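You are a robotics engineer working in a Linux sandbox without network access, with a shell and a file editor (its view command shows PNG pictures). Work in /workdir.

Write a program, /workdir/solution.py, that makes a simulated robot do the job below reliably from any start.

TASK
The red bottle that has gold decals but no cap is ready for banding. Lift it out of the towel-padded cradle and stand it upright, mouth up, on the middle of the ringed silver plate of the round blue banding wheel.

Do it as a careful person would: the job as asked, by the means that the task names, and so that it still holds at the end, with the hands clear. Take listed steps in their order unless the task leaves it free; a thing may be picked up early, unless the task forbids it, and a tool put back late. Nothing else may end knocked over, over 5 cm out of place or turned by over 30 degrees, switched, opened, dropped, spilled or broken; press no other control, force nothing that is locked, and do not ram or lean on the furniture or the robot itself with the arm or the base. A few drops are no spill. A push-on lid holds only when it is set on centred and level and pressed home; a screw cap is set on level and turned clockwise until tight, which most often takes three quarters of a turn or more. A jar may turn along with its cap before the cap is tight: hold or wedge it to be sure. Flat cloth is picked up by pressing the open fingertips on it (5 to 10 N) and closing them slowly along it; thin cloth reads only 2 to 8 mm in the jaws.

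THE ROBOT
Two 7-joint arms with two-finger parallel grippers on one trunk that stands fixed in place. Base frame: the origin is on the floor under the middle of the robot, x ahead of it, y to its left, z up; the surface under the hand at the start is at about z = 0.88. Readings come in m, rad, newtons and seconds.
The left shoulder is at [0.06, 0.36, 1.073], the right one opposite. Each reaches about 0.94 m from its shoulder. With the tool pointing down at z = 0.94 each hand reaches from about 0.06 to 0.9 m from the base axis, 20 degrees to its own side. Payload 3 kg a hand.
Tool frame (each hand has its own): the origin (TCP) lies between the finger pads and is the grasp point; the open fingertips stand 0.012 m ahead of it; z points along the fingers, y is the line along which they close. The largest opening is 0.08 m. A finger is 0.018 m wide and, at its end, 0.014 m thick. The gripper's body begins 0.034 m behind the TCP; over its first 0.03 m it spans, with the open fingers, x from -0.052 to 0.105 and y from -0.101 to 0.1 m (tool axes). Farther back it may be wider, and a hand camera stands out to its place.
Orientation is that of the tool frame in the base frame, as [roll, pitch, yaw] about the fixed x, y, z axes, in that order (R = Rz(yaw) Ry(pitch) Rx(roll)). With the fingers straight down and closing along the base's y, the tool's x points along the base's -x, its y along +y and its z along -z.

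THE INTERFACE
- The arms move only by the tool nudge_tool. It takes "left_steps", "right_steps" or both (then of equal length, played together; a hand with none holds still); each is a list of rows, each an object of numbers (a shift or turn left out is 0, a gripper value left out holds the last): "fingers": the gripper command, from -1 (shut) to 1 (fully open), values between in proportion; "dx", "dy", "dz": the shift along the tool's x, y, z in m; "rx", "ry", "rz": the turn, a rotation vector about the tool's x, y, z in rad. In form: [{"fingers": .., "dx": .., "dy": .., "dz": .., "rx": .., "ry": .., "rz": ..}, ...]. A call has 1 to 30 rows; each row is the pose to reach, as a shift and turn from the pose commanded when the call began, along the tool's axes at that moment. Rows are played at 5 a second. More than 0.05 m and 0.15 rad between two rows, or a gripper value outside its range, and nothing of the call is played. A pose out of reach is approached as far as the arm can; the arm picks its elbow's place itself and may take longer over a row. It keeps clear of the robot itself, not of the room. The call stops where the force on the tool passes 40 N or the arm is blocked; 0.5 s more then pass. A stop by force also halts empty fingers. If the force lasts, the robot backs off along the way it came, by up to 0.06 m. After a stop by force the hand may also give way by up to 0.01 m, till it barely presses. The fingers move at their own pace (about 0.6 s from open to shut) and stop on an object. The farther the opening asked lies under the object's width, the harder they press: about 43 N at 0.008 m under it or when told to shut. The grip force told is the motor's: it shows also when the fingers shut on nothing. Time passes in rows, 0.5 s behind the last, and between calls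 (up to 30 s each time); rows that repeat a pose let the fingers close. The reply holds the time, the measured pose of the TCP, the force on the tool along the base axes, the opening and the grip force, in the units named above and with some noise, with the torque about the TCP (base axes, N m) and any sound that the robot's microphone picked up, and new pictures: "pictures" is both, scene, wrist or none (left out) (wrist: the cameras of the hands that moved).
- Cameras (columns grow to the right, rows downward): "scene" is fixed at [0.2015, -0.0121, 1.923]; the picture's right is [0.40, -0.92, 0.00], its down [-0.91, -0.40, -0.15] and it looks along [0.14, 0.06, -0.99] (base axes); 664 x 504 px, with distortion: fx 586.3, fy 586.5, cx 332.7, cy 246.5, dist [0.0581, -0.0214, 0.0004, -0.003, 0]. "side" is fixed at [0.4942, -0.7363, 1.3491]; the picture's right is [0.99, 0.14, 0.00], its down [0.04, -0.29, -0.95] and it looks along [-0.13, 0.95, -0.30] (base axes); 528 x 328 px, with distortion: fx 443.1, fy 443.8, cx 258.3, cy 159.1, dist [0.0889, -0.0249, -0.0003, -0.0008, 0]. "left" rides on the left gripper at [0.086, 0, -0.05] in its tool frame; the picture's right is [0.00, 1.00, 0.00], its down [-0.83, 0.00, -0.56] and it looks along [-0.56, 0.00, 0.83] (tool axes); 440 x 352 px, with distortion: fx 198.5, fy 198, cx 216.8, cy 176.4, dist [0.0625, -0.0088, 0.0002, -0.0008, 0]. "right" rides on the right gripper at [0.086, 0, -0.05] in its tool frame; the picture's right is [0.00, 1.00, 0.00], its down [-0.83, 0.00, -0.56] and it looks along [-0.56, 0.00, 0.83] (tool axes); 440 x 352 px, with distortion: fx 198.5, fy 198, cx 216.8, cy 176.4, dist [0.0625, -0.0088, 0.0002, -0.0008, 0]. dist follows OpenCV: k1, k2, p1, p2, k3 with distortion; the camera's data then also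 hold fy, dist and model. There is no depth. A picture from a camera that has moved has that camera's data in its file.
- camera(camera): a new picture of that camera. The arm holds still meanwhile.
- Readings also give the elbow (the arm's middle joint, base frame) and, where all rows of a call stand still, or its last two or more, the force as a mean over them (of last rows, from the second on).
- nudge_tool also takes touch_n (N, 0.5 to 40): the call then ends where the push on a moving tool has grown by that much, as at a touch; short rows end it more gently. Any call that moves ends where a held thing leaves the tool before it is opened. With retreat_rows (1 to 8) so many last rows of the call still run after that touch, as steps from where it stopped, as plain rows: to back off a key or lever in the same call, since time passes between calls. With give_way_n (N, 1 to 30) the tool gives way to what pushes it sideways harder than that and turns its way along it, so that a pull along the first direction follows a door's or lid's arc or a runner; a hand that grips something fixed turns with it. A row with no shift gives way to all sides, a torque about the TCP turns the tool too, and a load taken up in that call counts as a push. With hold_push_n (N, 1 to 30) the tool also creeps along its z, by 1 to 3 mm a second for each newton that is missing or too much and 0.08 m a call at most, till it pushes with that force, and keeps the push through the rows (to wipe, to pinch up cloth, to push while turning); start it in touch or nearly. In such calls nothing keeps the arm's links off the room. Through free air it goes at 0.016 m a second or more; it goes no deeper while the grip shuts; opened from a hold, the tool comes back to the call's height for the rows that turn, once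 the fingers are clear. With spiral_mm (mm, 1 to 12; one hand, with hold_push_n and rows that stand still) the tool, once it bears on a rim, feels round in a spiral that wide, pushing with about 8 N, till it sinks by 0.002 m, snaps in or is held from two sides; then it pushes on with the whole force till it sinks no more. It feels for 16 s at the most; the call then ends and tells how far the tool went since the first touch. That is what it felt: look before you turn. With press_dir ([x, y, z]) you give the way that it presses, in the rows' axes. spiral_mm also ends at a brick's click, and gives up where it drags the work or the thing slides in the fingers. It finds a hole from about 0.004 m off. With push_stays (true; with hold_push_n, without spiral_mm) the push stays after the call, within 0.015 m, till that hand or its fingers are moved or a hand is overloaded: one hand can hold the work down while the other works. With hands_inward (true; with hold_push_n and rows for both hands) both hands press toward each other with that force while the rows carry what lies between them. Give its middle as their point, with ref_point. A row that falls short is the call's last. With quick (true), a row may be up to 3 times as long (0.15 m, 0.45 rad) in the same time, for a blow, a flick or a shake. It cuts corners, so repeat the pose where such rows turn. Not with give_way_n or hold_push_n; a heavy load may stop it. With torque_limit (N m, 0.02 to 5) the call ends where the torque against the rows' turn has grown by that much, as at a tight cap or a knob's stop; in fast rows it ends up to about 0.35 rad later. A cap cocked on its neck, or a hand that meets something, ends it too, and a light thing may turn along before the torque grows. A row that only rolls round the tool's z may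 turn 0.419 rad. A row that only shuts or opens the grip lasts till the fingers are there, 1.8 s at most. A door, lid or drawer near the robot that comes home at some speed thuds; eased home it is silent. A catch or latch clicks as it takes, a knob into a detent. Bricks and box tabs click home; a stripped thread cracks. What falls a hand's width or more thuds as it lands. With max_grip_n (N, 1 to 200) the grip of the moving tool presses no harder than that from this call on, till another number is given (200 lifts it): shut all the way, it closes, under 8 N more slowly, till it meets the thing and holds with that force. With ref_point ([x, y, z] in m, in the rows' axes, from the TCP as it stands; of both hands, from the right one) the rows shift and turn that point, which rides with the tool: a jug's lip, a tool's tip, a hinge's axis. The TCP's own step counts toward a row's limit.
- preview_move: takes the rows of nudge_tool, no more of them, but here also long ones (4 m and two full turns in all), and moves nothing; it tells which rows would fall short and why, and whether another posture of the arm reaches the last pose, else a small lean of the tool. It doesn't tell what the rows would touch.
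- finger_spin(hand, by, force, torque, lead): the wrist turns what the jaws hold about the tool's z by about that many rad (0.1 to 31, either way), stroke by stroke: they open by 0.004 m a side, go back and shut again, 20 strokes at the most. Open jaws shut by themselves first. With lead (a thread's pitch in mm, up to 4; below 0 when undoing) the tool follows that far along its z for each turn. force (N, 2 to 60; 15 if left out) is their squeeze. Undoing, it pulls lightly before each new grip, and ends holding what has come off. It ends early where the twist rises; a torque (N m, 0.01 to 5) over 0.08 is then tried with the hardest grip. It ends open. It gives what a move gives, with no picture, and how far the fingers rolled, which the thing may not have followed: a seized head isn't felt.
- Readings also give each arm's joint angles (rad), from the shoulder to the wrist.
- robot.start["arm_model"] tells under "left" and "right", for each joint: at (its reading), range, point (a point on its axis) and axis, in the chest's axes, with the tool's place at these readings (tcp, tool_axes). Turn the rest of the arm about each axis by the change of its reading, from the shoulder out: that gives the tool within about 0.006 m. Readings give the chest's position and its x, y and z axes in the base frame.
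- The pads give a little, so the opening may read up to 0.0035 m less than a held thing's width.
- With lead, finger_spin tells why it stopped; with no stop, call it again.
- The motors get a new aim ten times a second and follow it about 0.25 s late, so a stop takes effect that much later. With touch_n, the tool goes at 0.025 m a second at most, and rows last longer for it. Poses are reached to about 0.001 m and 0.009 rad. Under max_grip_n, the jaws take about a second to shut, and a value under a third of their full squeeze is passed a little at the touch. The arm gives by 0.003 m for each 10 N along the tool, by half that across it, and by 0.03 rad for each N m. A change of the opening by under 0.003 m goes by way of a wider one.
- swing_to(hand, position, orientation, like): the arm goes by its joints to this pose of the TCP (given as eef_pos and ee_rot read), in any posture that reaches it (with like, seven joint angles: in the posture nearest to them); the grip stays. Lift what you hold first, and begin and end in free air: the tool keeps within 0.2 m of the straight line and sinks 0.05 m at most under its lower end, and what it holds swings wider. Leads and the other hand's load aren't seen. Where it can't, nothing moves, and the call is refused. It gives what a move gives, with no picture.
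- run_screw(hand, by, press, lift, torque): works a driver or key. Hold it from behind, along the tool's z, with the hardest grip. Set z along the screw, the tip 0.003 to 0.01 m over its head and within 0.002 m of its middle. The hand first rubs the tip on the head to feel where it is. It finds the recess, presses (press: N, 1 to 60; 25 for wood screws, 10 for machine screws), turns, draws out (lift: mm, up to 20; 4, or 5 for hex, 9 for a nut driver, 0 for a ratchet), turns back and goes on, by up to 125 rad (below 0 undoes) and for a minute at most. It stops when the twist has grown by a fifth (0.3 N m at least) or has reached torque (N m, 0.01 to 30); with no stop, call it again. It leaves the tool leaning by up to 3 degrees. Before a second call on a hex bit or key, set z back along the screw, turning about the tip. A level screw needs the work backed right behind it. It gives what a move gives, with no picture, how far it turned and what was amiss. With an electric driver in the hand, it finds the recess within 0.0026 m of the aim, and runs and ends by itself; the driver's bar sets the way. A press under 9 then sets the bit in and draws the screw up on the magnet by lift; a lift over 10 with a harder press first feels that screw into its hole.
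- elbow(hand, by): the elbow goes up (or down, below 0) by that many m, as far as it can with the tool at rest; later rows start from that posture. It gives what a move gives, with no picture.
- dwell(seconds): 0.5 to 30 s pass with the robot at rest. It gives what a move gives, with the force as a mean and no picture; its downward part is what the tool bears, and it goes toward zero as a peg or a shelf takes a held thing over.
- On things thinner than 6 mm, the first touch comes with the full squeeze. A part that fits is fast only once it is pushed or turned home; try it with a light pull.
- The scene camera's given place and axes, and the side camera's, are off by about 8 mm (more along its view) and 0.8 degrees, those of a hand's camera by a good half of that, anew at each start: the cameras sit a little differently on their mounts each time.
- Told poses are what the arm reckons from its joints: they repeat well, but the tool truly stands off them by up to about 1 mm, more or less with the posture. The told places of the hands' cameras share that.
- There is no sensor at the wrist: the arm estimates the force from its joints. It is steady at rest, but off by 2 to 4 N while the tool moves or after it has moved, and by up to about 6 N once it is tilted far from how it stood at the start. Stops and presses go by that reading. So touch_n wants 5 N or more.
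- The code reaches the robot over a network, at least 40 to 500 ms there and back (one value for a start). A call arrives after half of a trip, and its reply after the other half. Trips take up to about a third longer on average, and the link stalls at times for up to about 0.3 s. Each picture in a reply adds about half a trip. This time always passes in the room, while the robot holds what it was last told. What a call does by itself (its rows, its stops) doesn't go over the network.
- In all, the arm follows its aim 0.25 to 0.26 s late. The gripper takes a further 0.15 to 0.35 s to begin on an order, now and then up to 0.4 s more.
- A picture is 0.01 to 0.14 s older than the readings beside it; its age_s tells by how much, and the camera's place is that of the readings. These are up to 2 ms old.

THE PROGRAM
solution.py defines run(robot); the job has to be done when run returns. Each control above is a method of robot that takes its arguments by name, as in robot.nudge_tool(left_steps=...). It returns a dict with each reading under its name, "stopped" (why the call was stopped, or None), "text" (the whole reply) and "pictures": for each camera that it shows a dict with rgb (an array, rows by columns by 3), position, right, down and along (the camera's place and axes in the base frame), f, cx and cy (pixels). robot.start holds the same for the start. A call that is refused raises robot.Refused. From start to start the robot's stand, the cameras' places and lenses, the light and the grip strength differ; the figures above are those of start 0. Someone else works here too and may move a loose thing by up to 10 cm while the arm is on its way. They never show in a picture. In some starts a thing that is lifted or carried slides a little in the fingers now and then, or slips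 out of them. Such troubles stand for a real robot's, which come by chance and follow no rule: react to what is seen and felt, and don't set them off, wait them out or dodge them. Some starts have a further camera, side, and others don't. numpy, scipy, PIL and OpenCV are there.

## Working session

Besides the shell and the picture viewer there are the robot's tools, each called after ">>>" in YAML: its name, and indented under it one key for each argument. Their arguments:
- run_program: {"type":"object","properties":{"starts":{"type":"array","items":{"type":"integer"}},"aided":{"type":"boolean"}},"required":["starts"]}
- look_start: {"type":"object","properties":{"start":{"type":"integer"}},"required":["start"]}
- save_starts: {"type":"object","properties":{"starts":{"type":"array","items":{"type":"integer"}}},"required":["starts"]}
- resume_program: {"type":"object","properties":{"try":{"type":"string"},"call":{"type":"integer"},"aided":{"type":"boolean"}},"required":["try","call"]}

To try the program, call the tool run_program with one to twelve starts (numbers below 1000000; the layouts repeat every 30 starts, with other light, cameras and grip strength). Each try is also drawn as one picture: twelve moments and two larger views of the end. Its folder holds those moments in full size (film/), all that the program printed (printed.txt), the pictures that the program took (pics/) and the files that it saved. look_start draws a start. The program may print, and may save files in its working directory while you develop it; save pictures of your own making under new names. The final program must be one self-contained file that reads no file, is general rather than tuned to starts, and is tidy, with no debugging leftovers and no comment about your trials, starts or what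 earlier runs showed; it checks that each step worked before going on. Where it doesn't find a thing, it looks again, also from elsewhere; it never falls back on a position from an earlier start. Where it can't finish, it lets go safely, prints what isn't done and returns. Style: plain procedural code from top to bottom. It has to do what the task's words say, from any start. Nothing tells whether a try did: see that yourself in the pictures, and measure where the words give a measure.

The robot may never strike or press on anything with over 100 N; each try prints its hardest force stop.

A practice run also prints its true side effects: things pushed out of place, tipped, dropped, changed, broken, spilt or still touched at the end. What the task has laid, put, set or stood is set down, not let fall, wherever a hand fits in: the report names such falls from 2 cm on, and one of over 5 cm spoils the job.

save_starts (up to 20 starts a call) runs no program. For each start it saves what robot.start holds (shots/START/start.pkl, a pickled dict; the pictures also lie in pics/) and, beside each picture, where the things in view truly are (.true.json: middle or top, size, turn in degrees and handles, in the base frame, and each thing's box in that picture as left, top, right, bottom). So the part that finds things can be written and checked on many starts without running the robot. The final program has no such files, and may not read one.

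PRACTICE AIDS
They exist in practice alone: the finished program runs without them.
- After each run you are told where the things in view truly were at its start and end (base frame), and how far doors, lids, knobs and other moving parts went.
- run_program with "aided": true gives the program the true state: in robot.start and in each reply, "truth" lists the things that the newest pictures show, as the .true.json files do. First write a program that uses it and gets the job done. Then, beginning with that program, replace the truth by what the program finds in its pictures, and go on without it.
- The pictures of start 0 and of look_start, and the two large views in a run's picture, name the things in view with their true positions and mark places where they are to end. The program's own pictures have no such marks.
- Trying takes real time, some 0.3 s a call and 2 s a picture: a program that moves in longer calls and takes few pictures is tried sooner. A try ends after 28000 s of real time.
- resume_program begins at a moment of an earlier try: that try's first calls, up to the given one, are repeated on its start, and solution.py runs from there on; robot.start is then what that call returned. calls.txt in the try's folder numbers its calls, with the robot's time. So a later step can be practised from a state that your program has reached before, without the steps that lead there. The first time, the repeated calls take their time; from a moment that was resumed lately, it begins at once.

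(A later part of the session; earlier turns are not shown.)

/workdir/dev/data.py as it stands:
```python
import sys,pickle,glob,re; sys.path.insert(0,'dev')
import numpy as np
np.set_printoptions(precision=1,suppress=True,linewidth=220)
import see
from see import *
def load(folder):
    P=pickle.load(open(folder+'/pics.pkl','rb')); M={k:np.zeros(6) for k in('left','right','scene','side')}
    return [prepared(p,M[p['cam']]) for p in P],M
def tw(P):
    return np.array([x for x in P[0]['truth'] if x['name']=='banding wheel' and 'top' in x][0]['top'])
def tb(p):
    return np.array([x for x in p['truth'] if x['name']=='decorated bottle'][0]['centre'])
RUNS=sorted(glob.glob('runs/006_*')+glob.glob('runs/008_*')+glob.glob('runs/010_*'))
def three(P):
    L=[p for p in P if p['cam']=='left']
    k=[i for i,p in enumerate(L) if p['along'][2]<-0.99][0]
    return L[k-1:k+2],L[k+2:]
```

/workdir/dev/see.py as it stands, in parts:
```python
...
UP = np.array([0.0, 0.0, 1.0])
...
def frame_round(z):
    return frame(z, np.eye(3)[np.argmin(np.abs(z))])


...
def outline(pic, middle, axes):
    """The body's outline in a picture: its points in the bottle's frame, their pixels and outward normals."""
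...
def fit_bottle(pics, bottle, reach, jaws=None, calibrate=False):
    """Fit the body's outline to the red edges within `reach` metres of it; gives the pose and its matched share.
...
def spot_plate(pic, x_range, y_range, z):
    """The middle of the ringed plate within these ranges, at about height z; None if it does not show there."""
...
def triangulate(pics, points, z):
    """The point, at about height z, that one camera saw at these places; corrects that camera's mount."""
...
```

>>> run_program:
  starts: [32,36,37,38,39,30]
  aided: true

```text
start 32: the program ran to its end; ended at 112 s after 71 calls; force stops 0; side effects: none; picture: runs/014_start32/film.png
truly, at the start (base frame, m): decorated bottle middle [0.476, -0.107, 0.97], turned -65.0 degrees; banding wheel top [0.55, 0.25, 0.943], turned -90.0 degrees; lid middle [0.575, 0.515, 1.09], turned -90.0 degrees; blue towel middle [0.405, -0.097, 0.914], its own corners [[0.453, -0.034, 0.905], [0.455, -0.162, 0.914], [0.452, -0.155, 0.923], [0.445, -0.025, 0.911]], 51% lying open; banding wheel plate middle [0.55, 0.25, 0.938], turned to -0.0 degrees (shut 0.0, open 360.0); band decal middle [0.647, -0.06, 0.936], its own corners [[0.627, 0.027, 0.937], [0.631, -0.149, 0.937], [0.667, -0.148, 0.937], [0.663, 0.028, 0.937]], 100% lying open; seal decal middle [0.648, -0.184, 0.936], its own corners [[0.625, -0.178, 0.937], [0.642, -0.207, 0.936], [0.671, -0.19, 0.937], [0.654, -0.161, 0.936]], 100% lying open; seal decal middle [0.702, -0.105, 0.936], its own corners [[0.69, -0.085, 0.937], [0.681, -0.118, 0.937], [0.714, -0.126, 0.936], [0.723, -0.093, 0.936]], 100% lying open; name decal middle [0.695, -0.01, 0.936], its own corners [[0.676, -0.054, 0.936], [0.708, -0.056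, 0.937], [0.714, 0.034, 0.936], [0.682, 0.036, 0.936]], 100% lying open; seal decal middle [0.7, -0.16, 0.936], its own corners [[0.68, -0.146, 0.936], [0.686, -0.18, 0.936], [0.72, -0.174, 0.937], [0.714, -0.14, 0.936]], 100% lying open; banding wheel middle [0.55, 0.25, 0.9], turned -90.0 degrees; drinking flask middle [0.575, 0.515, 0.989], turned -90.0 degrees; small rubber squeegee middle [0.427, -0.227, 0.883], turned 180.0 degrees; white tray liner middle [0.728, -0.078, 0.937], its own corners [[0.584, 0.057, 0.945], [0.584, -0.213, 0.946], [0.873, -0.213, 0.936], [0.873, 0.057, 0.936]], 100% lying open; pink tub middle [0.69, -0.178, 0.906], turned -101.0 degrees; decal tray middle [0.741, -0.078, 0.938], turned -90.0 degrees
truly, at the end (base frame, m): decorated bottle middle [0.55, 0.25, 1.045], turned -122.0 degrees; banding wheel top [0.55, 0.25, 0.943], turned -90.0 degrees; banding wheel plate middle [0.55, 0.25, 0.938], turned to -0.1 degrees (shut 0.0, open 360.0); banding wheel middle [0.55, 0.25, 0.9], turned -90.0 degrees; lid middle [0.575, 0.515, 1.09], turned -90.0 degrees; large rubber squeegee middle [0.549, 0.099, 0.883], turned -76.0 degrees; lid middle [0.685, 0.575, 1.083], turned -90.0 degrees; drinking flask middle [0.575, 0.515, 0.989], turned -90.0 degrees; bottle swab middle [0.556, 0.399, 0.886], turned 15.0 degrees; blue towel middle [0.406, -0.096, 0.914], its own corners [[0.454, -0.034, 0.902], [0.455, -0.162, 0.914], [0.457, -0.149, 0.922], [0.443, -0.023, 0.904]], 51% lying open; wipe sachet middle [0.619, 0.456, 0.882]; lid middle [0.78, 0.59, 1.083], turned -50.0 degrees; name decal middle [0.69, -0.009, 0.937], its own corners [[0.671, -0.053, 0.936], [0.703, -0.055, 0.937], [0.709, 0.035, 0.937], [0.678, 0.037, 0.939]],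 100% lying open; band decal middle [0.643, -0.059, 0.94], its own corners [[0.623, 0.028, 0.946], [0.627, -0.148, 0.939], [0.663, -0.147, 0.937], [0.658, 0.029, 0.941]], 100% lying open; water bottle middle [0.685, 0.575, 0.984], turned -90.0 degrees; grey tub middle [0.726, -0.034, 0.906], turned -90.0 degrees
truly, parts that move: banding wheel plate turns from 0 (shut) to 360 (open) degrees: -0 at the start, -0.1 to -0 on the way, -0.1 at the end
Setback: injected drop.
Done: the bottle stands upright on the middle of the banding wheel.

start 36: the program ran to its end; ended at 129 s after 90 calls; force stops 0; side effects: none; picture: runs/014_start36/film.png
truly, at the start (base frame, m): decorated bottle middle [0.376, -0.107, 0.97], turned -65.0 degrees; banding wheel top [0.45, 0.25, 0.943], turned -90.0 degrees; lid middle [0.475, 0.515, 1.09], turned -90.0 degrees; seal decal middle [0.602, -0.105, 0.936], its own corners [[0.59, -0.084, 0.937], [0.581, -0.117, 0.937], [0.614, -0.126, 0.936], [0.623, -0.093, 0.936]], 100% lying open; band decal middle [0.547, -0.06, 0.936], its own corners [[0.527, 0.028, 0.937], [0.531, -0.148, 0.937], [0.567, -0.147, 0.937], [0.563, 0.028, 0.937]], 100% lying open; white tray liner middle [0.628, -0.078, 0.937], its own corners [[0.484, 0.057, 0.945], [0.484, -0.213, 0.946], [0.773, -0.213, 0.936], [0.773, 0.057, 0.936]], 100% lying open; decal tray middle [0.641, -0.078, 0.938], turned -90.0 degrees; seal decal middle [0.6, -0.16, 0.936], its own corners [[0.58, -0.146, 0.936], [0.586, -0.18, 0.936], [0.62, -0.174, 0.937], [0.614, -0.14, 0.936]], 100% lying open; name decal middle [0.595, -0.01, 0.936], its own corners [[0.576, -0.054, 0.936], [0.608, -0.056, 0.937], [0.614, 0.034, 0.936], [0.582, 0.036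, 0.936]], 100% lying open; seal decal middle [0.548, -0.184, 0.936], its own corners [[0.525, -0.178, 0.937], [0.542, -0.207, 0.936], [0.571, -0.19, 0.937], [0.554, -0.161, 0.936]], 100% lying open; name decal sheet middle [0.702, -0.055, 0.937], its own corners [[0.631, 0.048, 0.937], [0.638, -0.162, 0.937], [0.773, -0.158, 0.937], [0.766, 0.052, 0.936]], 100% lying open; seal decal middle [0.66, -0.189, 0.936], its own corners [[0.645, -0.17, 0.937], [0.641, -0.204, 0.936], [0.675, -0.208, 0.937], [0.679, -0.174, 0.937]], 100% lying open; grey tub middle [0.626, -0.034, 0.906], turned -90.0 degrees; pink tub middle [0.59, -0.177, 0.906], turned -101.0 degrees; seal decal middle [0.71, -0.188, 0.936], its own corners [[0.691, -0.174, 0.937], [0.696, -0.207, 0.936], [0.729, -0.202, 0.937], [0.724, -0.169, 0.936]], 100% lying open; banding wheel plate middle [0.45, 0.25, 0.938], turned to -0.0 degrees (shut 0.0, open 360.0)
truly, at the end (base frame, m): decorated bottle middle [0.449, 0.251, 1.045], turned -11.0 degrees; banding wheel top [0.45, 0.25, 0.943], turned -90.0 degrees; banding wheel plate middle [0.45, 0.25, 0.938], turned to -0.0 degrees (shut 0.0, open 360.0); banding wheel middle [0.45, 0.25, 0.9], turned -90.0 degrees; lid middle [0.475, 0.515, 1.09], turned -90.0 degrees; large rubber squeegee middle [0.449, 0.099, 0.883], turned -76.0 degrees; lid middle [0.585, 0.575, 1.083], turned -90.0 degrees; drinking flask middle [0.475, 0.515, 0.989], turned -90.0 degrees; bottle swab middle [0.456, 0.399, 0.886], turned 15.0 degrees; blue towel middle [0.305, -0.097, 0.914], its own corners [[0.353, -0.034, 0.905], [0.355, -0.162, 0.914], [0.352, -0.155, 0.923], [0.345, -0.025, 0.911]], 51% lying open; lid middle [0.68, 0.59, 1.083], turned -50.0 degrees;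 wipe sachet middle [0.519, 0.456, 0.882]; name decal middle [0.595, -0.01, 0.936], its own corners [[0.576, -0.054, 0.936], [0.608, -0.056, 0.937], [0.614, 0.034, 0.936], [0.582, 0.036, 0.936]], 100% lying open; water bottle middle [0.585, 0.575, 0.984], turned -90.0 degrees; band decal middle [0.547, -0.06, 0.936], its own corners [[0.527, 0.028, 0.937], [0.531, -0.148, 0.937], [0.567, -0.147, 0.937], [0.563, 0.028, 0.937]], 100% lying open; grey tub middle [0.626, -0.034, 0.906], turned -90.0 degrees
truly, parts that move: banding wheel plate turns from 0 (shut) to 360 (open) degrees: -0 at the start, -0.7 to 0.4 on the way, -0 at the end
Setback: the bottle is not seen standing on the middle of the plate.
Done: the bottle stands upright on the middle of the banding wheel.

start 37: the program ran to its end; ended at 72 s after 52 calls; force stops 0; side effects: none; picture: runs/014_start37/film.png
truly, at the start (base frame, m): decorated bottle middle [0.426, -0.107, 0.97], turned -65.0 degrees; banding wheel top [0.5, 0.25, 0.943], turned -90.0 degrees; lid middle [0.525, 0.515, 1.09], turned -90.0 degrees; seal decal middle [0.598, -0.184, 0.936], its own corners [[0.575, -0.178, 0.937], [0.592, -0.207, 0.936], [0.621, -0.19, 0.937], [0.604, -0.161, 0.936]], 100% lying open; band decal middle [0.597, -0.06, 0.936], its own corners [[0.577, 0.027, 0.937], [0.581, -0.149, 0.937], [0.617, -0.148, 0.937], [0.613, 0.028, 0.937]], 100% lying open; seal decal middle [0.65, -0.16, 0.936], its own corners [[0.63, -0.146, 0.936], [0.636, -0.18, 0.936], [0.67, -0.174, 0.937], [0.664, -0.14, 0.936]], 100% lying open; seal decal middle [0.652, -0.105, 0.936], its own corners [[0.64, -0.085, 0.937], [0.631, -0.118, 0.937], [0.664, -0.126, 0.936], [0.673, -0.093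, 0.936]], 100% lying open; lid middle [0.635, 0.575, 1.083], turned -90.0 degrees; white tray liner middle [0.678, -0.078, 0.937], its own corners [[0.534, 0.057, 0.945], [0.534, -0.213, 0.946], [0.823, -0.213, 0.936], [0.823, 0.057, 0.936]], 100% lying open; pink tub middle [0.64, -0.178, 0.906], turned -101.0 degrees; name decal middle [0.645, -0.01, 0.936], its own corners [[0.626, -0.054, 0.936], [0.658, -0.056, 0.937], [0.664, 0.034, 0.936], [0.632, 0.036, 0.936]], 100% lying open; decal tray middle [0.691, -0.078, 0.938], turned -90.0 degrees; seal decal middle [0.71, -0.189, 0.936], its own corners [[0.695, -0.17, 0.937], [0.691, -0.204, 0.936], [0.725, -0.208, 0.937], [0.729, -0.174, 0.937]], 100% lying open; banding wheel plate middle [0.5, 0.25, 0.938], turned to -0.0 degrees (shut 0.0, open 360.0); grey tub middle [0.676, -0.034, 0.906], turned -90.0 degrees; lid middle [0.73, 0.59, 1.083], turned -50.0 degrees
truly, at the end (base frame, m): decorated bottle middle [0.499, 0.251, 1.045], turned -13.0 degrees; banding wheel top [0.5, 0.25, 0.943], turned -91.0 degrees; banding wheel plate middle [0.5, 0.25, 0.938], turned to -0.5 degrees (shut 0.0, open 360.0); banding wheel middle [0.5, 0.25, 0.9], turned -90.0 degrees; lid middle [0.525, 0.515, 1.09], turned -90.0 degrees; large rubber squeegee middle [0.499, 0.099, 0.883], turned -76.0 degrees; lid middle [0.635, 0.575, 1.083], turned -90.0 degrees; drinking flask middle [0.525, 0.515, 0.989], turned -90.0 degrees; bottle swab middle [0.506, 0.399, 0.886], turned 15.0 degrees; blue towel middle [0.355, -0.097, 0.914], its own corners [[0.403, -0.034, 0.905], [0.405, -0.162, 0.914], [0.402, -0.155, 0.923], [0.395, -0.025, 0.911]], 51% lying open; lid middle [0.73, 0.59, 1.083], turned -50.0 degrees; wipe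 sachet middle [0.569, 0.456, 0.882]; name decal middle [0.645, -0.01, 0.936], its own corners [[0.626, -0.054, 0.936], [0.658, -0.056, 0.937], [0.664, 0.034, 0.936], [0.632, 0.036, 0.936]], 100% lying open; water bottle middle [0.635, 0.575, 0.984], turned -90.0 degrees; band decal middle [0.597, -0.06, 0.936], its own corners [[0.577, 0.027, 0.937], [0.581, -0.149, 0.937], [0.617, -0.148, 0.937], [0.613, 0.028, 0.937]], 100% lying open; grey tub middle [0.676, -0.034, 0.906], turned -90.0 degrees
truly, parts that move: banding wheel plate turns from 0 (shut) to 360 (open) degrees: -0 at the start, -0.5 to -0 on the way, -0.5 at the end
Setback: injected drop.
Done: the bottle stands upright on the middle of the banding wheel.

start 38: the program ran to its end; ended at 100 s after 55 calls; force stops 0; side effects: none; picture: runs/014_start38/film.png
truly, at the start (base frame, m): decorated bottle middle [0.476, -0.107, 0.97], turned -65.0 degrees; banding wheel top [0.55, 0.25, 0.943], turned -90.0 degrees; lid middle [0.575, 0.515, 1.09], turned -90.0 degrees; seal decal middle [0.648, -0.184, 0.936], its own corners [[0.625, -0.178, 0.937], [0.642, -0.207, 0.936], [0.671, -0.19, 0.937], [0.654, -0.161, 0.936]], 100% lying open; seal decal middle [0.7, -0.16, 0.936], its own corners [[0.68, -0.146, 0.936], [0.686, -0.18, 0.936], [0.72, -0.174, 0.937], [0.714, -0.14, 0.936]], 100% lying open; seal decal middle [0.702, -0.105, 0.936], its own corners [[0.69, -0.085, 0.937], [0.681, -0.118, 0.937], [0.714, -0.126, 0.936], [0.723, -0.093, 0.936]], 100% lying open; band decal middle [0.647, -0.06, 0.936], its own corners [[0.627, 0.027, 0.937], [0.631, -0.149, 0.937], [0.667, -0.148, 0.937], [0.663, 0.028, 0.937]], 100% lying open; white tray liner middle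 [0.728, -0.078, 0.937], its own corners [[0.584, 0.057, 0.945], [0.584, -0.213, 0.946], [0.873, -0.213, 0.936], [0.873, 0.057, 0.936]], 100% lying open; pink tub middle [0.69, -0.178, 0.906], turned -101.0 degrees; seal decal middle [0.76, -0.189, 0.936], its own corners [[0.745, -0.17, 0.937], [0.741, -0.204, 0.936], [0.775, -0.208, 0.937], [0.779, -0.174, 0.937]], 100% lying open; decal tray middle [0.741, -0.078, 0.938], turned -90.0 degrees; name decal middle [0.695, -0.01, 0.936], its own corners [[0.676, -0.054, 0.936], [0.708, -0.056, 0.937], [0.714, 0.034, 0.936], [0.682, 0.036, 0.936]], 100% lying open; drinking flask middle [0.575, 0.515, 0.989], turned -90.0 degrees; banding wheel plate middle [0.55, 0.25, 0.938], turned to -0.0 degrees (shut 0.0, open 360.0); lid middle [0.685, 0.575, 1.083], turned -90.0 degrees; grey tub middle [0.726, -0.034, 0.906], turned -90.0 degrees
truly, at the end (base frame, m): decorated bottle middle [0.55, 0.252, 1.045], turned -6.0 degrees; banding wheel top [0.55, 0.25, 0.943], turned -86.0 degrees; banding wheel plate middle [0.55, 0.25, 0.938], turned to 3.5 degrees (shut 0.0, open 360.0); banding wheel middle [0.55, 0.25, 0.9], turned -90.0 degrees; lid middle [0.575, 0.515, 1.09], turned -90.0 degrees; large rubber squeegee middle [0.549, 0.099, 0.883], turned -76.0 degrees; lid middle [0.685, 0.575, 1.083], turned -90.0 degrees; drinking flask middle [0.575, 0.515, 0.989], turned -90.0 degrees; bottle swab middle [0.556, 0.399, 0.886], turned 15.0 degrees; blue towel middle [0.405, -0.097, 0.914], its own corners [[0.453, -0.034, 0.905], [0.455, -0.162, 0.914], [0.452, -0.155, 0.923], [0.445, -0.025, 0.911]], 51% lying open; lid middle [0.78, 0.59, 1.083], turned -50.0 degrees; wipe sachet middle [0.619, 0.456, 0.882];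 name decal middle [0.695, -0.01, 0.936], its own corners [[0.676, -0.054, 0.936], [0.708, -0.056, 0.937], [0.714, 0.034, 0.936], [0.682, 0.036, 0.936]], 100% lying open; water bottle middle [0.685, 0.575, 0.984], turned -90.0 degrees; band decal middle [0.647, -0.06, 0.936], its own corners [[0.627, 0.027, 0.937], [0.631, -0.149, 0.937], [0.667, -0.148, 0.937], [0.663, 0.028, 0.937]], 100% lying open; grey tub middle [0.726, -0.034, 0.906], turned -90.0 degrees
truly, parts that move: banding wheel plate turns from 0 (shut) to 360 (open) degrees: -0 at the start, -0 to 3.5 on the way, 3.5 at the end
Setback: injected drop.
Done: the bottle stands upright on the middle of the banding wheel.

start 39: the program ran to its end; ended at 93 s after 59 calls; force stops 0; side effects: none; picture: runs/014_start39/film.png
truly, at the start (base frame, m): decorated bottle middle [0.376, -0.107, 0.97], turned -65.0 degrees; banding wheel top [0.45, 0.25, 0.943], turned -90.0 degrees; lid middle [0.475, 0.515, 1.09], turned -90.0 degrees; banding wheel plate middle [0.45, 0.25, 0.938], turned to -0.0 degrees (shut 0.0, open 360.0); lid middle [0.585, 0.575, 1.083], turned -90.0 degrees; drinking flask middle [0.475, 0.515, 0.989], turned -90.0 degrees; banding wheel middle [0.45, 0.25, 0.9], turned -90.0 degrees; band decal middle [0.547, -0.06, 0.936], its own corners [[0.527, 0.028, 0.937], [0.531, -0.148, 0.937], [0.567, -0.147, 0.937], [0.563, 0.028, 0.937]], 100% lying open; bottle swab middle [0.456, 0.399, 0.886], turned 15.0 degrees; seal decal middle [0.548, -0.184, 0.936], its own corners [[0.525, -0.178, 0.937], [0.542, -0.207, 0.936], [0.571, -0.19, 0.937], [0.554, -0.161, 0.936]], 100% lying open; seal decal middle [0.602, -0.105, 0.936], its own corners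 [[0.59, -0.084, 0.937], [0.581, -0.117, 0.937], [0.614, -0.126, 0.936], [0.623, -0.093, 0.936]], 100% lying open; lid middle [0.68, 0.59, 1.083], turned -50.0 degrees; seal decal middle [0.6, -0.16, 0.936], its own corners [[0.58, -0.146, 0.936], [0.586, -0.18, 0.936], [0.62, -0.174, 0.937], [0.614, -0.14, 0.936]], 100% lying open; wipe sachet middle [0.519, 0.456, 0.882]; name decal middle [0.595, -0.01, 0.936], its own corners [[0.576, -0.054, 0.936], [0.608, -0.056, 0.937], [0.614, 0.034, 0.936], [0.582, 0.036, 0.936]], 100% lying open; white tray liner middle [0.628, -0.078, 0.937], its own corners [[0.484, 0.057, 0.945], [0.484, -0.213, 0.946], [0.773, -0.213, 0.936], [0.773, 0.057, 0.936]], 100% lying open
truly, at the end (base frame, m): decorated bottle middle [0.45, 0.249, 1.045], turned -11.0 degrees; banding wheel top [0.45, 0.25, 0.943], turned -89.0 degrees; banding wheel plate middle [0.45, 0.25, 0.938], turned to 0.5 degrees (shut 0.0, open 360.0); banding wheel middle [0.45, 0.25, 0.9], turned -90.0 degrees; lid middle [0.475, 0.515, 1.09], turned -90.0 degrees; large rubber squeegee middle [0.449, 0.099, 0.883], turned -76.0 degrees; lid middle [0.585, 0.575, 1.083], turned -90.0 degrees; drinking flask middle [0.475, 0.515, 0.989], turned -90.0 degrees; bottle swab middle [0.456, 0.399, 0.886], turned 15.0 degrees; blue towel middle [0.305, -0.097, 0.914], its own corners [[0.353, -0.034, 0.905], [0.355, -0.162, 0.914], [0.352, -0.155, 0.923], [0.345, -0.025, 0.911]], 51% lying open; lid middle [0.68, 0.59, 1.083], turned -50.0 degrees; wipe sachet middle [0.519, 0.456, 0.882]; name decal middle [0.595, -0.01, 0.936], its own corners [[0.576, -0.054, 0.936], [0.608, -0.056, 0.937], [0.614, 0.034, 0.936], [0.582, 0.036, 0.936]], 100% lying open; band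 decal middle [0.547, -0.06, 0.936], its own corners [[0.527, 0.028, 0.937], [0.531, -0.148, 0.937], [0.567, -0.147, 0.937], [0.563, 0.028, 0.937]], 100% lying open; water bottle middle [0.585, 0.575, 0.984], turned -90.0 degrees; grey tub middle [0.626, -0.034, 0.906], turned -90.0 degrees
truly, parts that move: banding wheel plate turns from 0 (shut) to 360 (open) degrees: -0 at the start, -0 to 0.9 on the way, 0.5 at the end
Done: the bottle stands upright on the middle of the banding wheel.

start 30: the program ran to its end; ended at 101 s after 72 calls; force stops 0; side effects: none; picture: runs/014_start30/film.png
truly, at the start (base frame, m): decorated bottle middle [0.376, -0.107, 0.97], turned -65.0 degrees; banding wheel top [0.45, 0.25, 0.943], turned -90.0 degrees; lid middle [0.475, 0.515, 1.09], turned -90.0 degrees; seal decal middle [0.602, -0.105, 0.936], its own corners [[0.59, -0.085, 0.937], [0.581, -0.117, 0.937], [0.614, -0.126, 0.936], [0.623, -0.093, 0.936]], 100% lying open; white tray liner middle [0.628, -0.078, 0.937], its own corners [[0.484, 0.057, 0.945], [0.484, -0.213, 0.946], [0.773, -0.213, 0.936], [0.773, 0.057, 0.936]], 100% lying open; decal tray middle [0.641, -0.078, 0.938], turned -90.0 degrees; seal decal middle [0.6, -0.16, 0.936], its own corners [[0.58, -0.146, 0.936], [0.586, -0.18, 0.936], [0.62, -0.174, 0.937], [0.614, -0.14, 0.936]], 100% lying open; band decal middle [0.547, -0.06, 0.936], its own corners [[0.527, 0.027, 0.937], [0.531, -0.149, 0.937], [0.567, -0.148, 0.937], [0.563, 0.028, 0.937]], 100% lying open; name decal middle [0.595, -0.01, 0.936], its own corners [[0.576, -0.054, 0.936], [0.608, -0.056, 0.937], [0.614, 0.034, 0.936], [0.582, 0.036, 0.936]], 100% lying open; seal decal middle [0.548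, -0.184, 0.936], its own corners [[0.525, -0.178, 0.937], [0.542, -0.207, 0.936], [0.571, -0.19, 0.937], [0.554, -0.161, 0.936]], 100% lying open; lid middle [0.585, 0.575, 1.083], turned -90.0 degrees; name decal sheet middle [0.702, -0.055, 0.937], its own corners [[0.631, 0.047, 0.937], [0.638, -0.162, 0.937], [0.773, -0.158, 0.937], [0.766, 0.052, 0.936]], 100% lying open; seal decal middle [0.66, -0.189, 0.936], its own corners [[0.645, -0.17, 0.937], [0.641, -0.204, 0.936], [0.675, -0.208, 0.937], [0.679, -0.174, 0.937]], 100% lying open; grey tub middle [0.626, -0.034, 0.906], turned -90.0 degrees; pink tub middle [0.59, -0.178, 0.906], turned -101.0 degrees; banding wheel plate middle [0.45, 0.25, 0.938], turned to -0.0 degrees (shut 0.0, open 360.0)
truly, at the end (base frame, m): decorated bottle middle [0.45, 0.252, 1.045], turned 72.0 degrees; banding wheel top [0.45, 0.25, 0.943], turned -90.0 degrees; banding wheel plate middle [0.45, 0.25, 0.938], turned to -0.1 degrees (shut 0.0, open 360.0); banding wheel middle [0.45, 0.25, 0.9], turned -90.0 degrees; lid middle [0.475, 0.515, 1.09], turned -90.0 degrees; large rubber squeegee middle [0.449, 0.099, 0.883], turned -76.0 degrees; lid middle [0.585, 0.575, 1.083], turned -90.0 degrees; drinking flask middle [0.475, 0.515, 0.989], turned -90.0 degrees; bottle swab middle [0.456, 0.399, 0.886], turned 15.0 degrees; blue towel middle [0.305, -0.098, 0.914], its own corners [[0.354, -0.034, 0.905], [0.355, -0.162, 0.913], [0.353, -0.155, 0.923], [0.344, -0.026, 0.912]], 52% lying open; lid middle [0.68, 0.59, 1.083], turned -50.0 degrees; wipe sachet middle [0.519, 0.456, 0.882]; name decal middle [0.595, -0.01, 0.936], its own corners [[0.576, -0.054, 0.936], [0.608, -0.056, 0.937], [0.614, 0.034, 0.936],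 [0.582, 0.036, 0.936]], 100% lying open; water bottle middle [0.585, 0.575, 0.984], turned -90.0 degrees; band decal middle [0.547, -0.06, 0.936], its own corners [[0.527, 0.027, 0.937], [0.531, -0.149, 0.937], [0.567, -0.148, 0.937], [0.563, 0.028, 0.937]], 100% lying open; grey tub middle [0.626, -0.034, 0.906], turned -90.0 degrees
truly, parts that move: banding wheel plate turns from 0 (shut) to 360 (open) degrees: -0 at the start, -0.1 to -0 on the way, -0.1 at the end
Setback: injected drop.
Done: the bottle stands upright on the middle of the banding wheel.
```

```bash
cd /workdir && for s in 37 38; do echo "=== $s"; sed -n '/DROP/,$p' runs/014_start$s/log.txt | grep -v -E "plate_stayed|fit_bottle|preview|camera" | sed -e 's/ W\[[^]]*\]//' -e 's/ r \[[^]]*\]//' -e 's/(right hand).*//' | cut -c1-140 | head -20; done; sed -n '/DROP/,$p' runs/014_start32/log.txt | grep -E "measure_bottle ->|^[0-9]+ .* r [0-9]" | sed -e 's/ W\[[^]]*\]//' -e 's/ F \[[^]]*\]//' -e 's/(right hand).*//' | cut -c1-140 | sed -n '7,24p'
```

```text
=== 37
!!!! DROP
30 45.9 nudge r 3 p [0.4493, -0.0195, 1.0951] F [1.5, 1.2, -3.2] w 0.08 0.7  B[0.456, -0.019, 1.09] t1 
31 47.1 nudge r 1 p [0.4494, -0.0196, 1.0947] F [0.7, 1.4, 1.1] w 0.0796 34.9  B[0.456, -0.02, 1.09] t1 
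## regroup
32 49.7 dwell r 0 p [0.4494, -0.0196, 1.0947] F [0.8, 1.3, 1.2] w 0.0796 35.0  B[0.456, -0.02, 1.09] t1 
## hold_upright_beside
33 51.3 nudge r 1 p [0.4493, -0.0196, 1.096] F [0.4, 1.4, 0.9] w 0.0796 35.0  B[0.456, -0.02, 1.091] t1 
34 52.0 nudge r 1 p [0.45, -0.0188, 1.0949] F [0.7, 0.4, 0.8] w 0.0796 34.7  B[0.456, -0.019, 1.09] t1 
35 52.9 nudge r 1 p [0.4488, -0.0192, 1.0949] F [1.0, 1.3, 0.1] w 0.0796 34.6  B[0.455, -0.019, 1.09] t1 
36 53.7 nudge l 1 p [0.5, 0.4074, 1.2463]  B[0.455, -0.019, 1.09] t1 
## set_down
39 57.3 nudge r 14 p [0.4952, 0.2509, 1.0873] F [1.7, -0.2, 0.8] w 0.0796 35.1  B[0.501, 0.253, 1.082] t1 
## see_in_hand
    held {middle=[-0.0152 -0.0001  0.0072] axis=[ 1.      0.0039 -0.0027]} foot [0.5019 0.2539 0.9821]
41 58.3 nudge r 1 p [0.4932, 0.2471, 1.0815] F [2.2, 0.9, 2.0] w 0.0796 35.5  B[0.499, 0.249, 1.076] t1 
42 59.1 nudge r 1 p [0.4928, 0.2494, 1.0824] F [3.2, 2.2, 1.2] w 0.0796 34.9  B[0.499, 0.251, 1.077] t0 
43 60.7 nudge r 5 p [0.4928, 0.2484, 1.0592] F [1.5, 1.0, 1.4] w 0.0796 34.5  B[0.499, 0.251, 1.054] t1 
## see_in_hand
    held {middle=[-0.0156 -0.0001  0.0071] axis=[ 0.9999  0.0077 -0.0069]} foot [0.4999 0.2515 0.9536]
45 63.3 nudge r 14 p [0.4932, 0.2485, 1.0507] F [0.2, 1.6, 1.1] w 0.0796 34.7  B[0.5, 0.25, 1.045] t0 stopped in row 9 
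=== 38
!!!! DROP
33 64.2 nudge r 3 p [0.546, 0.2514, 1.081] F [-3.4, 0.9, -5.2] w 0.08 0.2  B[0.551, 0.254, 1.084] t6 
34 66.2 nudge r 1 p [0.5459, 0.2517, 1.0823] F [-3.1, 0.3, -0.9] w 0.0797 35.0  B[0.551, 0.254, 1.085] t6 
## regroup
35 69.1 dwell r 0 p [0.546, 0.2516, 1.0822] F [-2.8, -0.6, -1.5] w 0.0797 34.6  B[0.551, 0.254, 1.085] t6 
## hold_upright_beside
36 70.4 nudge r 2 p [0.5458, 0.2519, 1.0955] F [-2.5, 2.0, -7.5] w 0.0797 35.3  B[0.551, 0.254, 1.099] t6 
37 74.1 nudge r 14 p [0.4994, -0.018, 1.0937] F [-1.3, 2.6, -5.5] w 0.0797 34.7  B[0.505, -0.018, 1.097] t6 
38 75.2 nudge r 1 p [0.5004, -0.018, 1.0951] F [-5.0, 1.8, -5.6] w 0.0797 34.6  B[0.506, -0.018, 1.098] t6 
39 76.3 nudge l 1 p [0.5503, 0.4088, 1.2471]  B[0.506, -0.018, 1.098] t6 
## set_down
42 81.0 nudge r 14 p [0.5447, 0.251, 1.0866] F [-3.6, 0.6, -4.5] w 0.0797 35.0  B[0.55, 0.253, 1.09] t6 
## see_in_hand
    held {middle=[-0.0046 -0.      0.0077] axis=[0.9998 0.0034 0.0184]} foot [0.5503 0.2533 0.992 ]
44 82.9 nudge r 2 p [0.5431, 0.2497, 1.0725] F [-1.8, 1.0, -5.3] w 0.0797 34.9  B[0.548, 0.252, 1.076] t6 
45 84.1 nudge r 1 p [0.5421, 0.2497, 1.0712] F [-3.4, 1.6, -4.9] w 0.0797 35.3  B[0.547, 0.252, 1.074] t6 
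46 86.0 nudge r 5 p [0.5425, 0.2498, 1.0483] F [-2.6, 2.8, -5.4] w 0.0797 35.0  B[0.547, 0.252, 1.052] t6 
## see_in_hand
    held {middle=[-0.0057 -0.      0.0068] axis=[0.9996 0.0062 0.029 ]} foot [0.5481 0.2524 0.9528]
48 88.9 nudge r 13 p [0.5436, 0.2496, 1.0425] F [-2.4, 1.3, -4.5] w 0.0787 30.7  B[0.548, 0.252, 1.047] t4 stopped in row 7 
39 61.2 nudge r 20 p [0.4157, 0.0334, 1.1519] r [-3.137, -0.105, -2.232] w 0.0798 0.0  B[0.474, 0.026, 0.919] t86 
40 64.3 nudge r 12 p [0.3783, 0.064, 1.112] r [-3.14, -0.002, 2.728] w 0.0798 0.0  B[0.474, 0.026, 0.919] t86 
42 67.6 nudge r 11 p [0.4234, -0.0226, 1.1036] r [3.14, 0.0, -2.26] w 0.0798 0.1  B[0.474, 0.026, 0.919] t86 
44 71.2 nudge r 13 p [0.4578, 0.0534, 1.1042] r [-3.14, -0.072, -0.871] w 0.0798 0.0  B[0.474, 0.026, 0.919] t86 
45 72.5 nudge r 3 p [0.4563, 0.0535, 1.0268] r [3.141, -0.063, -0.873] w 0.0798 0.0  B[0.474, 0.026, 0.919] t86 
    measure_bottle -> {middle=[0.4657 0.0349 0.9191] axis=[ 0.6496 -0.7568  0.0726] matched=0.6722}
47 74.3 nudge r 2 p [0.4568, 0.0452, 0.9788] r [3.14, -0.072, -0.857] w 0.0798 0.0  B[0.474, 0.026, 0.919] t86 
49 77.0 nudge r 9 p [0.4582, 0.0444, 0.9382] r [-3.134, -0.073, -0.866] w 0.0798 0.0  B[0.474, 0.026, 0.919] t86 
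50 80.1 nudge r 14 p [0.4602, 0.0426, 0.9215] r [3.138, -0.073, -0.864] w 0.0798 0.2  B[0.474, 0.026, 0.919] t86 stopped in row 12 
51 81.0 nudge r 1 p [0.4592, 0.0422, 0.9234] r [3.138, -0.073, -0.864] w 0.0798 0.1  B[0.474, 0.026, 0.919] t86 
52 82.5 nudge r 1 p [0.4593, 0.0421, 0.9234] r [3.138, -0.073, -0.864] w 0.0759 42.9  B[0.473, 0.025, 0.919] t86 
53 86.2 nudge r 15 p [0.459, 0.0426, 1.0951] r [3.138, -0.071, -0.864] w 0.0759 43.1  B[0.473, 0.026, 1.091] t86 
54 89.0 nudge r 11 p [0.499, -0.0198, 1.0949] r [3.133, -0.07, -0.002] w 0.0759 42.8  B[0.521, -0.02, 1.09] t87 
55 93.5 nudge r 19 p [0.4975, -0.0198, 1.0956] r [0.614, -1.567, 2.54] w 0.0759 43.0  B[0.503, -0.02, 1.117] t1 
59 98.2 nudge r 14 p [0.5455, 0.2484, 1.087] r [-1.823, -1.569, -0.972] w 0.0754 40.3  B[0.551, 0.25, 1.113] t1 
61 100.0 nudge r 4 p [0.5438, 0.2477, 1.0533] r [-0.045, -1.555, -2.753] w 0.0754 40.8  B[0.549, 0.25, 1.079] t0 
62 101.6 nudge r 5 p [0.5439, 0.2478, 1.0308] r [-0.084, -1.557, -2.705] w 0.0754 40.6  B[0.549, 0.25, 1.056] t0 
64 104.5 nudge r 14 p [0.5447, 0.2484, 1.02] r [-0.107, -1.555, -2.682] w 0.0754 40.9  B[0.55, 0.25, 1.046] t0 stopped in row 10 
```

```bash
cd /workdir && sed -n '/^48 /,$p' runs/014_start38/log.txt | sed -e 's/ W\[[^]]*\]//' -e 's/ r \[[^]]*\]//' -e 's/(right hand).*//' | cut -c1-140; cat > dev/t25.py <<'E'
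from data import *
np.set_printoptions(precision=3)
P,M=load('runs/014_start38'); L=[p for p in P if p['cam']=='left']; W=tw(P)
k=[i for i,p in enumerate(L) if p['along'][2]<-0.99][-2]; x,y,z=W
triangulate(L[k:k+4],[spot_plate(p,(x-.03,x+.03),(y-.03,y+.03),z) for p in L[k:k+4]],0.94)
ims=[]
jaws=np.array([np.sin(.349),-np.cos(.349),0])
for p in L[-4:]:
    print(p['n'],[t for t in p['truth'] if t['name']=='decorated bottle'][0])
    g={'middle':tb(p)-[0,0,0.012],'axis':UP}
    a=fit_bottle([p],g,0.025,jaws=jaws); b=fit_bottle([p],g,0.025); print('  ',a,'\n  ',b)
    im=cv2.resize(np.clip(p['rgb'],0,255).astype(np.uint8),None,fx=3,fy=3,interpolation=cv2.INTER_CUBIC)
    for q,c in((a,(0,255,0)),(b,(0,255,255))):
        for u in outline(p,q['middle'],frame_round(q['axis']))[1]: cv2.circle(im,tuple(np.round(3*u+1).astype(int)),1,c,-1)
    ims.append(im[400:1056,480:830])
cv2.imwrite('dev/o.png',np.hstack(ims)[...,::-1])
E
python3 dev/t25.py
```

```text
48 88.9 nudge r 13 p [0.5436, 0.2496, 1.0425] F [-2.4, 1.3, -4.5] w 0.0787 30.7  B[0.548, 0.252, 1.047] t4 stopped in row 7 
49 camera left  B[0.548, 0.252, 1.047] t4
    plate_stayed -> True
## see_in_hand
    fit_bottle -> {middle=[0.55  0.252 1.038] axis=[ 0.003  -0.0052  1.    ] matched=0.7056}
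    held {middle=[-0.0047 -0.0001  0.0067] axis=[0.9996 0.0094 0.0256]} foot [0.5497 0.2524 0.948 ]
## release
50 91.9 nudge r 1 p [0.5431, 0.2491, 1.0424] F [-2.2, 2.4, 1.1] w 0.08 0.0  B[0.55, 0.252, 1.045] t0 
51 94.4 nudge r 8 p [0.5432, 0.2489, 1.0135] F [-2.8, 2.2, -0.7] w 0.08 0.0  B[0.55, 0.252, 1.045] t0 
52 96.7 nudge r 7 p [0.5238, 0.2429, 1.013] F [-2.9, 0.9, -2.2] w 0.08 0.0  B[0.55, 0.252, 1.045] t0 
53 98.9 nudge r 7 p [0.4403, 0.2109, 1.0316] F [-3.0, 0.7, -1.7] w 0.08 0.1  B[0.55, 0.252, 1.045] t0 
## confirm
54 camera left  B[0.55, 0.252, 1.045] t0
    plate_stayed -> True
55 camera right  B[0.55, 0.252, 1.045] t0
    fit_bottle -> {middle=[0.5525 0.2534 1.0343] axis=[ 0.0063 -0.0066  1.    ] matched=0.7417}
43 {'name': 'decorated bottle', 'centre': [0.55, 0.254, 1.09], 'size': [0.082, 0.082, 0.204], 'yaw': -10.0, 'tilt': 6, 'foot_top_z': [0.983, 1.197]}
   {'middle': array([0.552, 0.255, 1.083]), 'axis': array([0.019, 0.003, 1.   ]), 'matched': np.float64(0.5722222222222222)} 
   {'middle': array([0.552, 0.255, 1.081]), 'axis': array([ 0.035, -0.125,  0.992]), 'matched': np.float64(0.7833333333333333)}
47 {'name': 'decorated bottle', 'centre': [0.547, 0.252, 1.052], 'size': [0.082, 0.082, 0.204], 'yaw': -11.0, 'tilt': 6, 'foot_top_z': [0.945, 1.158]}
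   {'middle': array([0.549, 0.253, 1.043]), 'axis': array([0.009, 0.   , 1.   ]), 'matched': np.float64(0.6555555555555556)} 
   {'middle': array([0.549, 0.253, 1.041]), 'axis': array([ 0.017, -0.139,  0.99 ]), 'matched': np.float64(0.7888888888888889)}
49 {'name': 'decorated bottle', 'centre': [0.548, 0.252, 1.047], 'size': [0.082, 0.082, 0.204], 'yaw': -11.0, 'tilt': 4, 'foot_top_z': [0.943, 1.152]}
   {'middle': array([0.55 , 0.253, 1.039]), 'axis': array([ 0.004, -0.002,  1.   ]), 'matched': np.float64(0.7111111111111111)} 
   {'middle': array([0.55 , 0.253, 1.036]), 'axis': array([ 0.014, -0.104,  0.994]), 'matched': np.float64(0.7833333333333333)}
54 {'name': 'decorated bottle', 'centre': [0.55, 0.252, 1.045], 'size': [0.082, 0.082, 0.204], 'yaw': -6.0, 'tilt': 0, 'foot_top_z': [0.943, 1.147]}
   {'middle': array([0.552, 0.253, 1.035]), 'axis': array([ 0.007, -0.001,  1.   ]), 'matched': np.float64(0.8222222222222222)} 
   {'middle': array([0.552, 0.251, 1.034]), 'axis': array([ 0.006, -0.034,  0.999]), 'matched': np.float64(0.85)}
```

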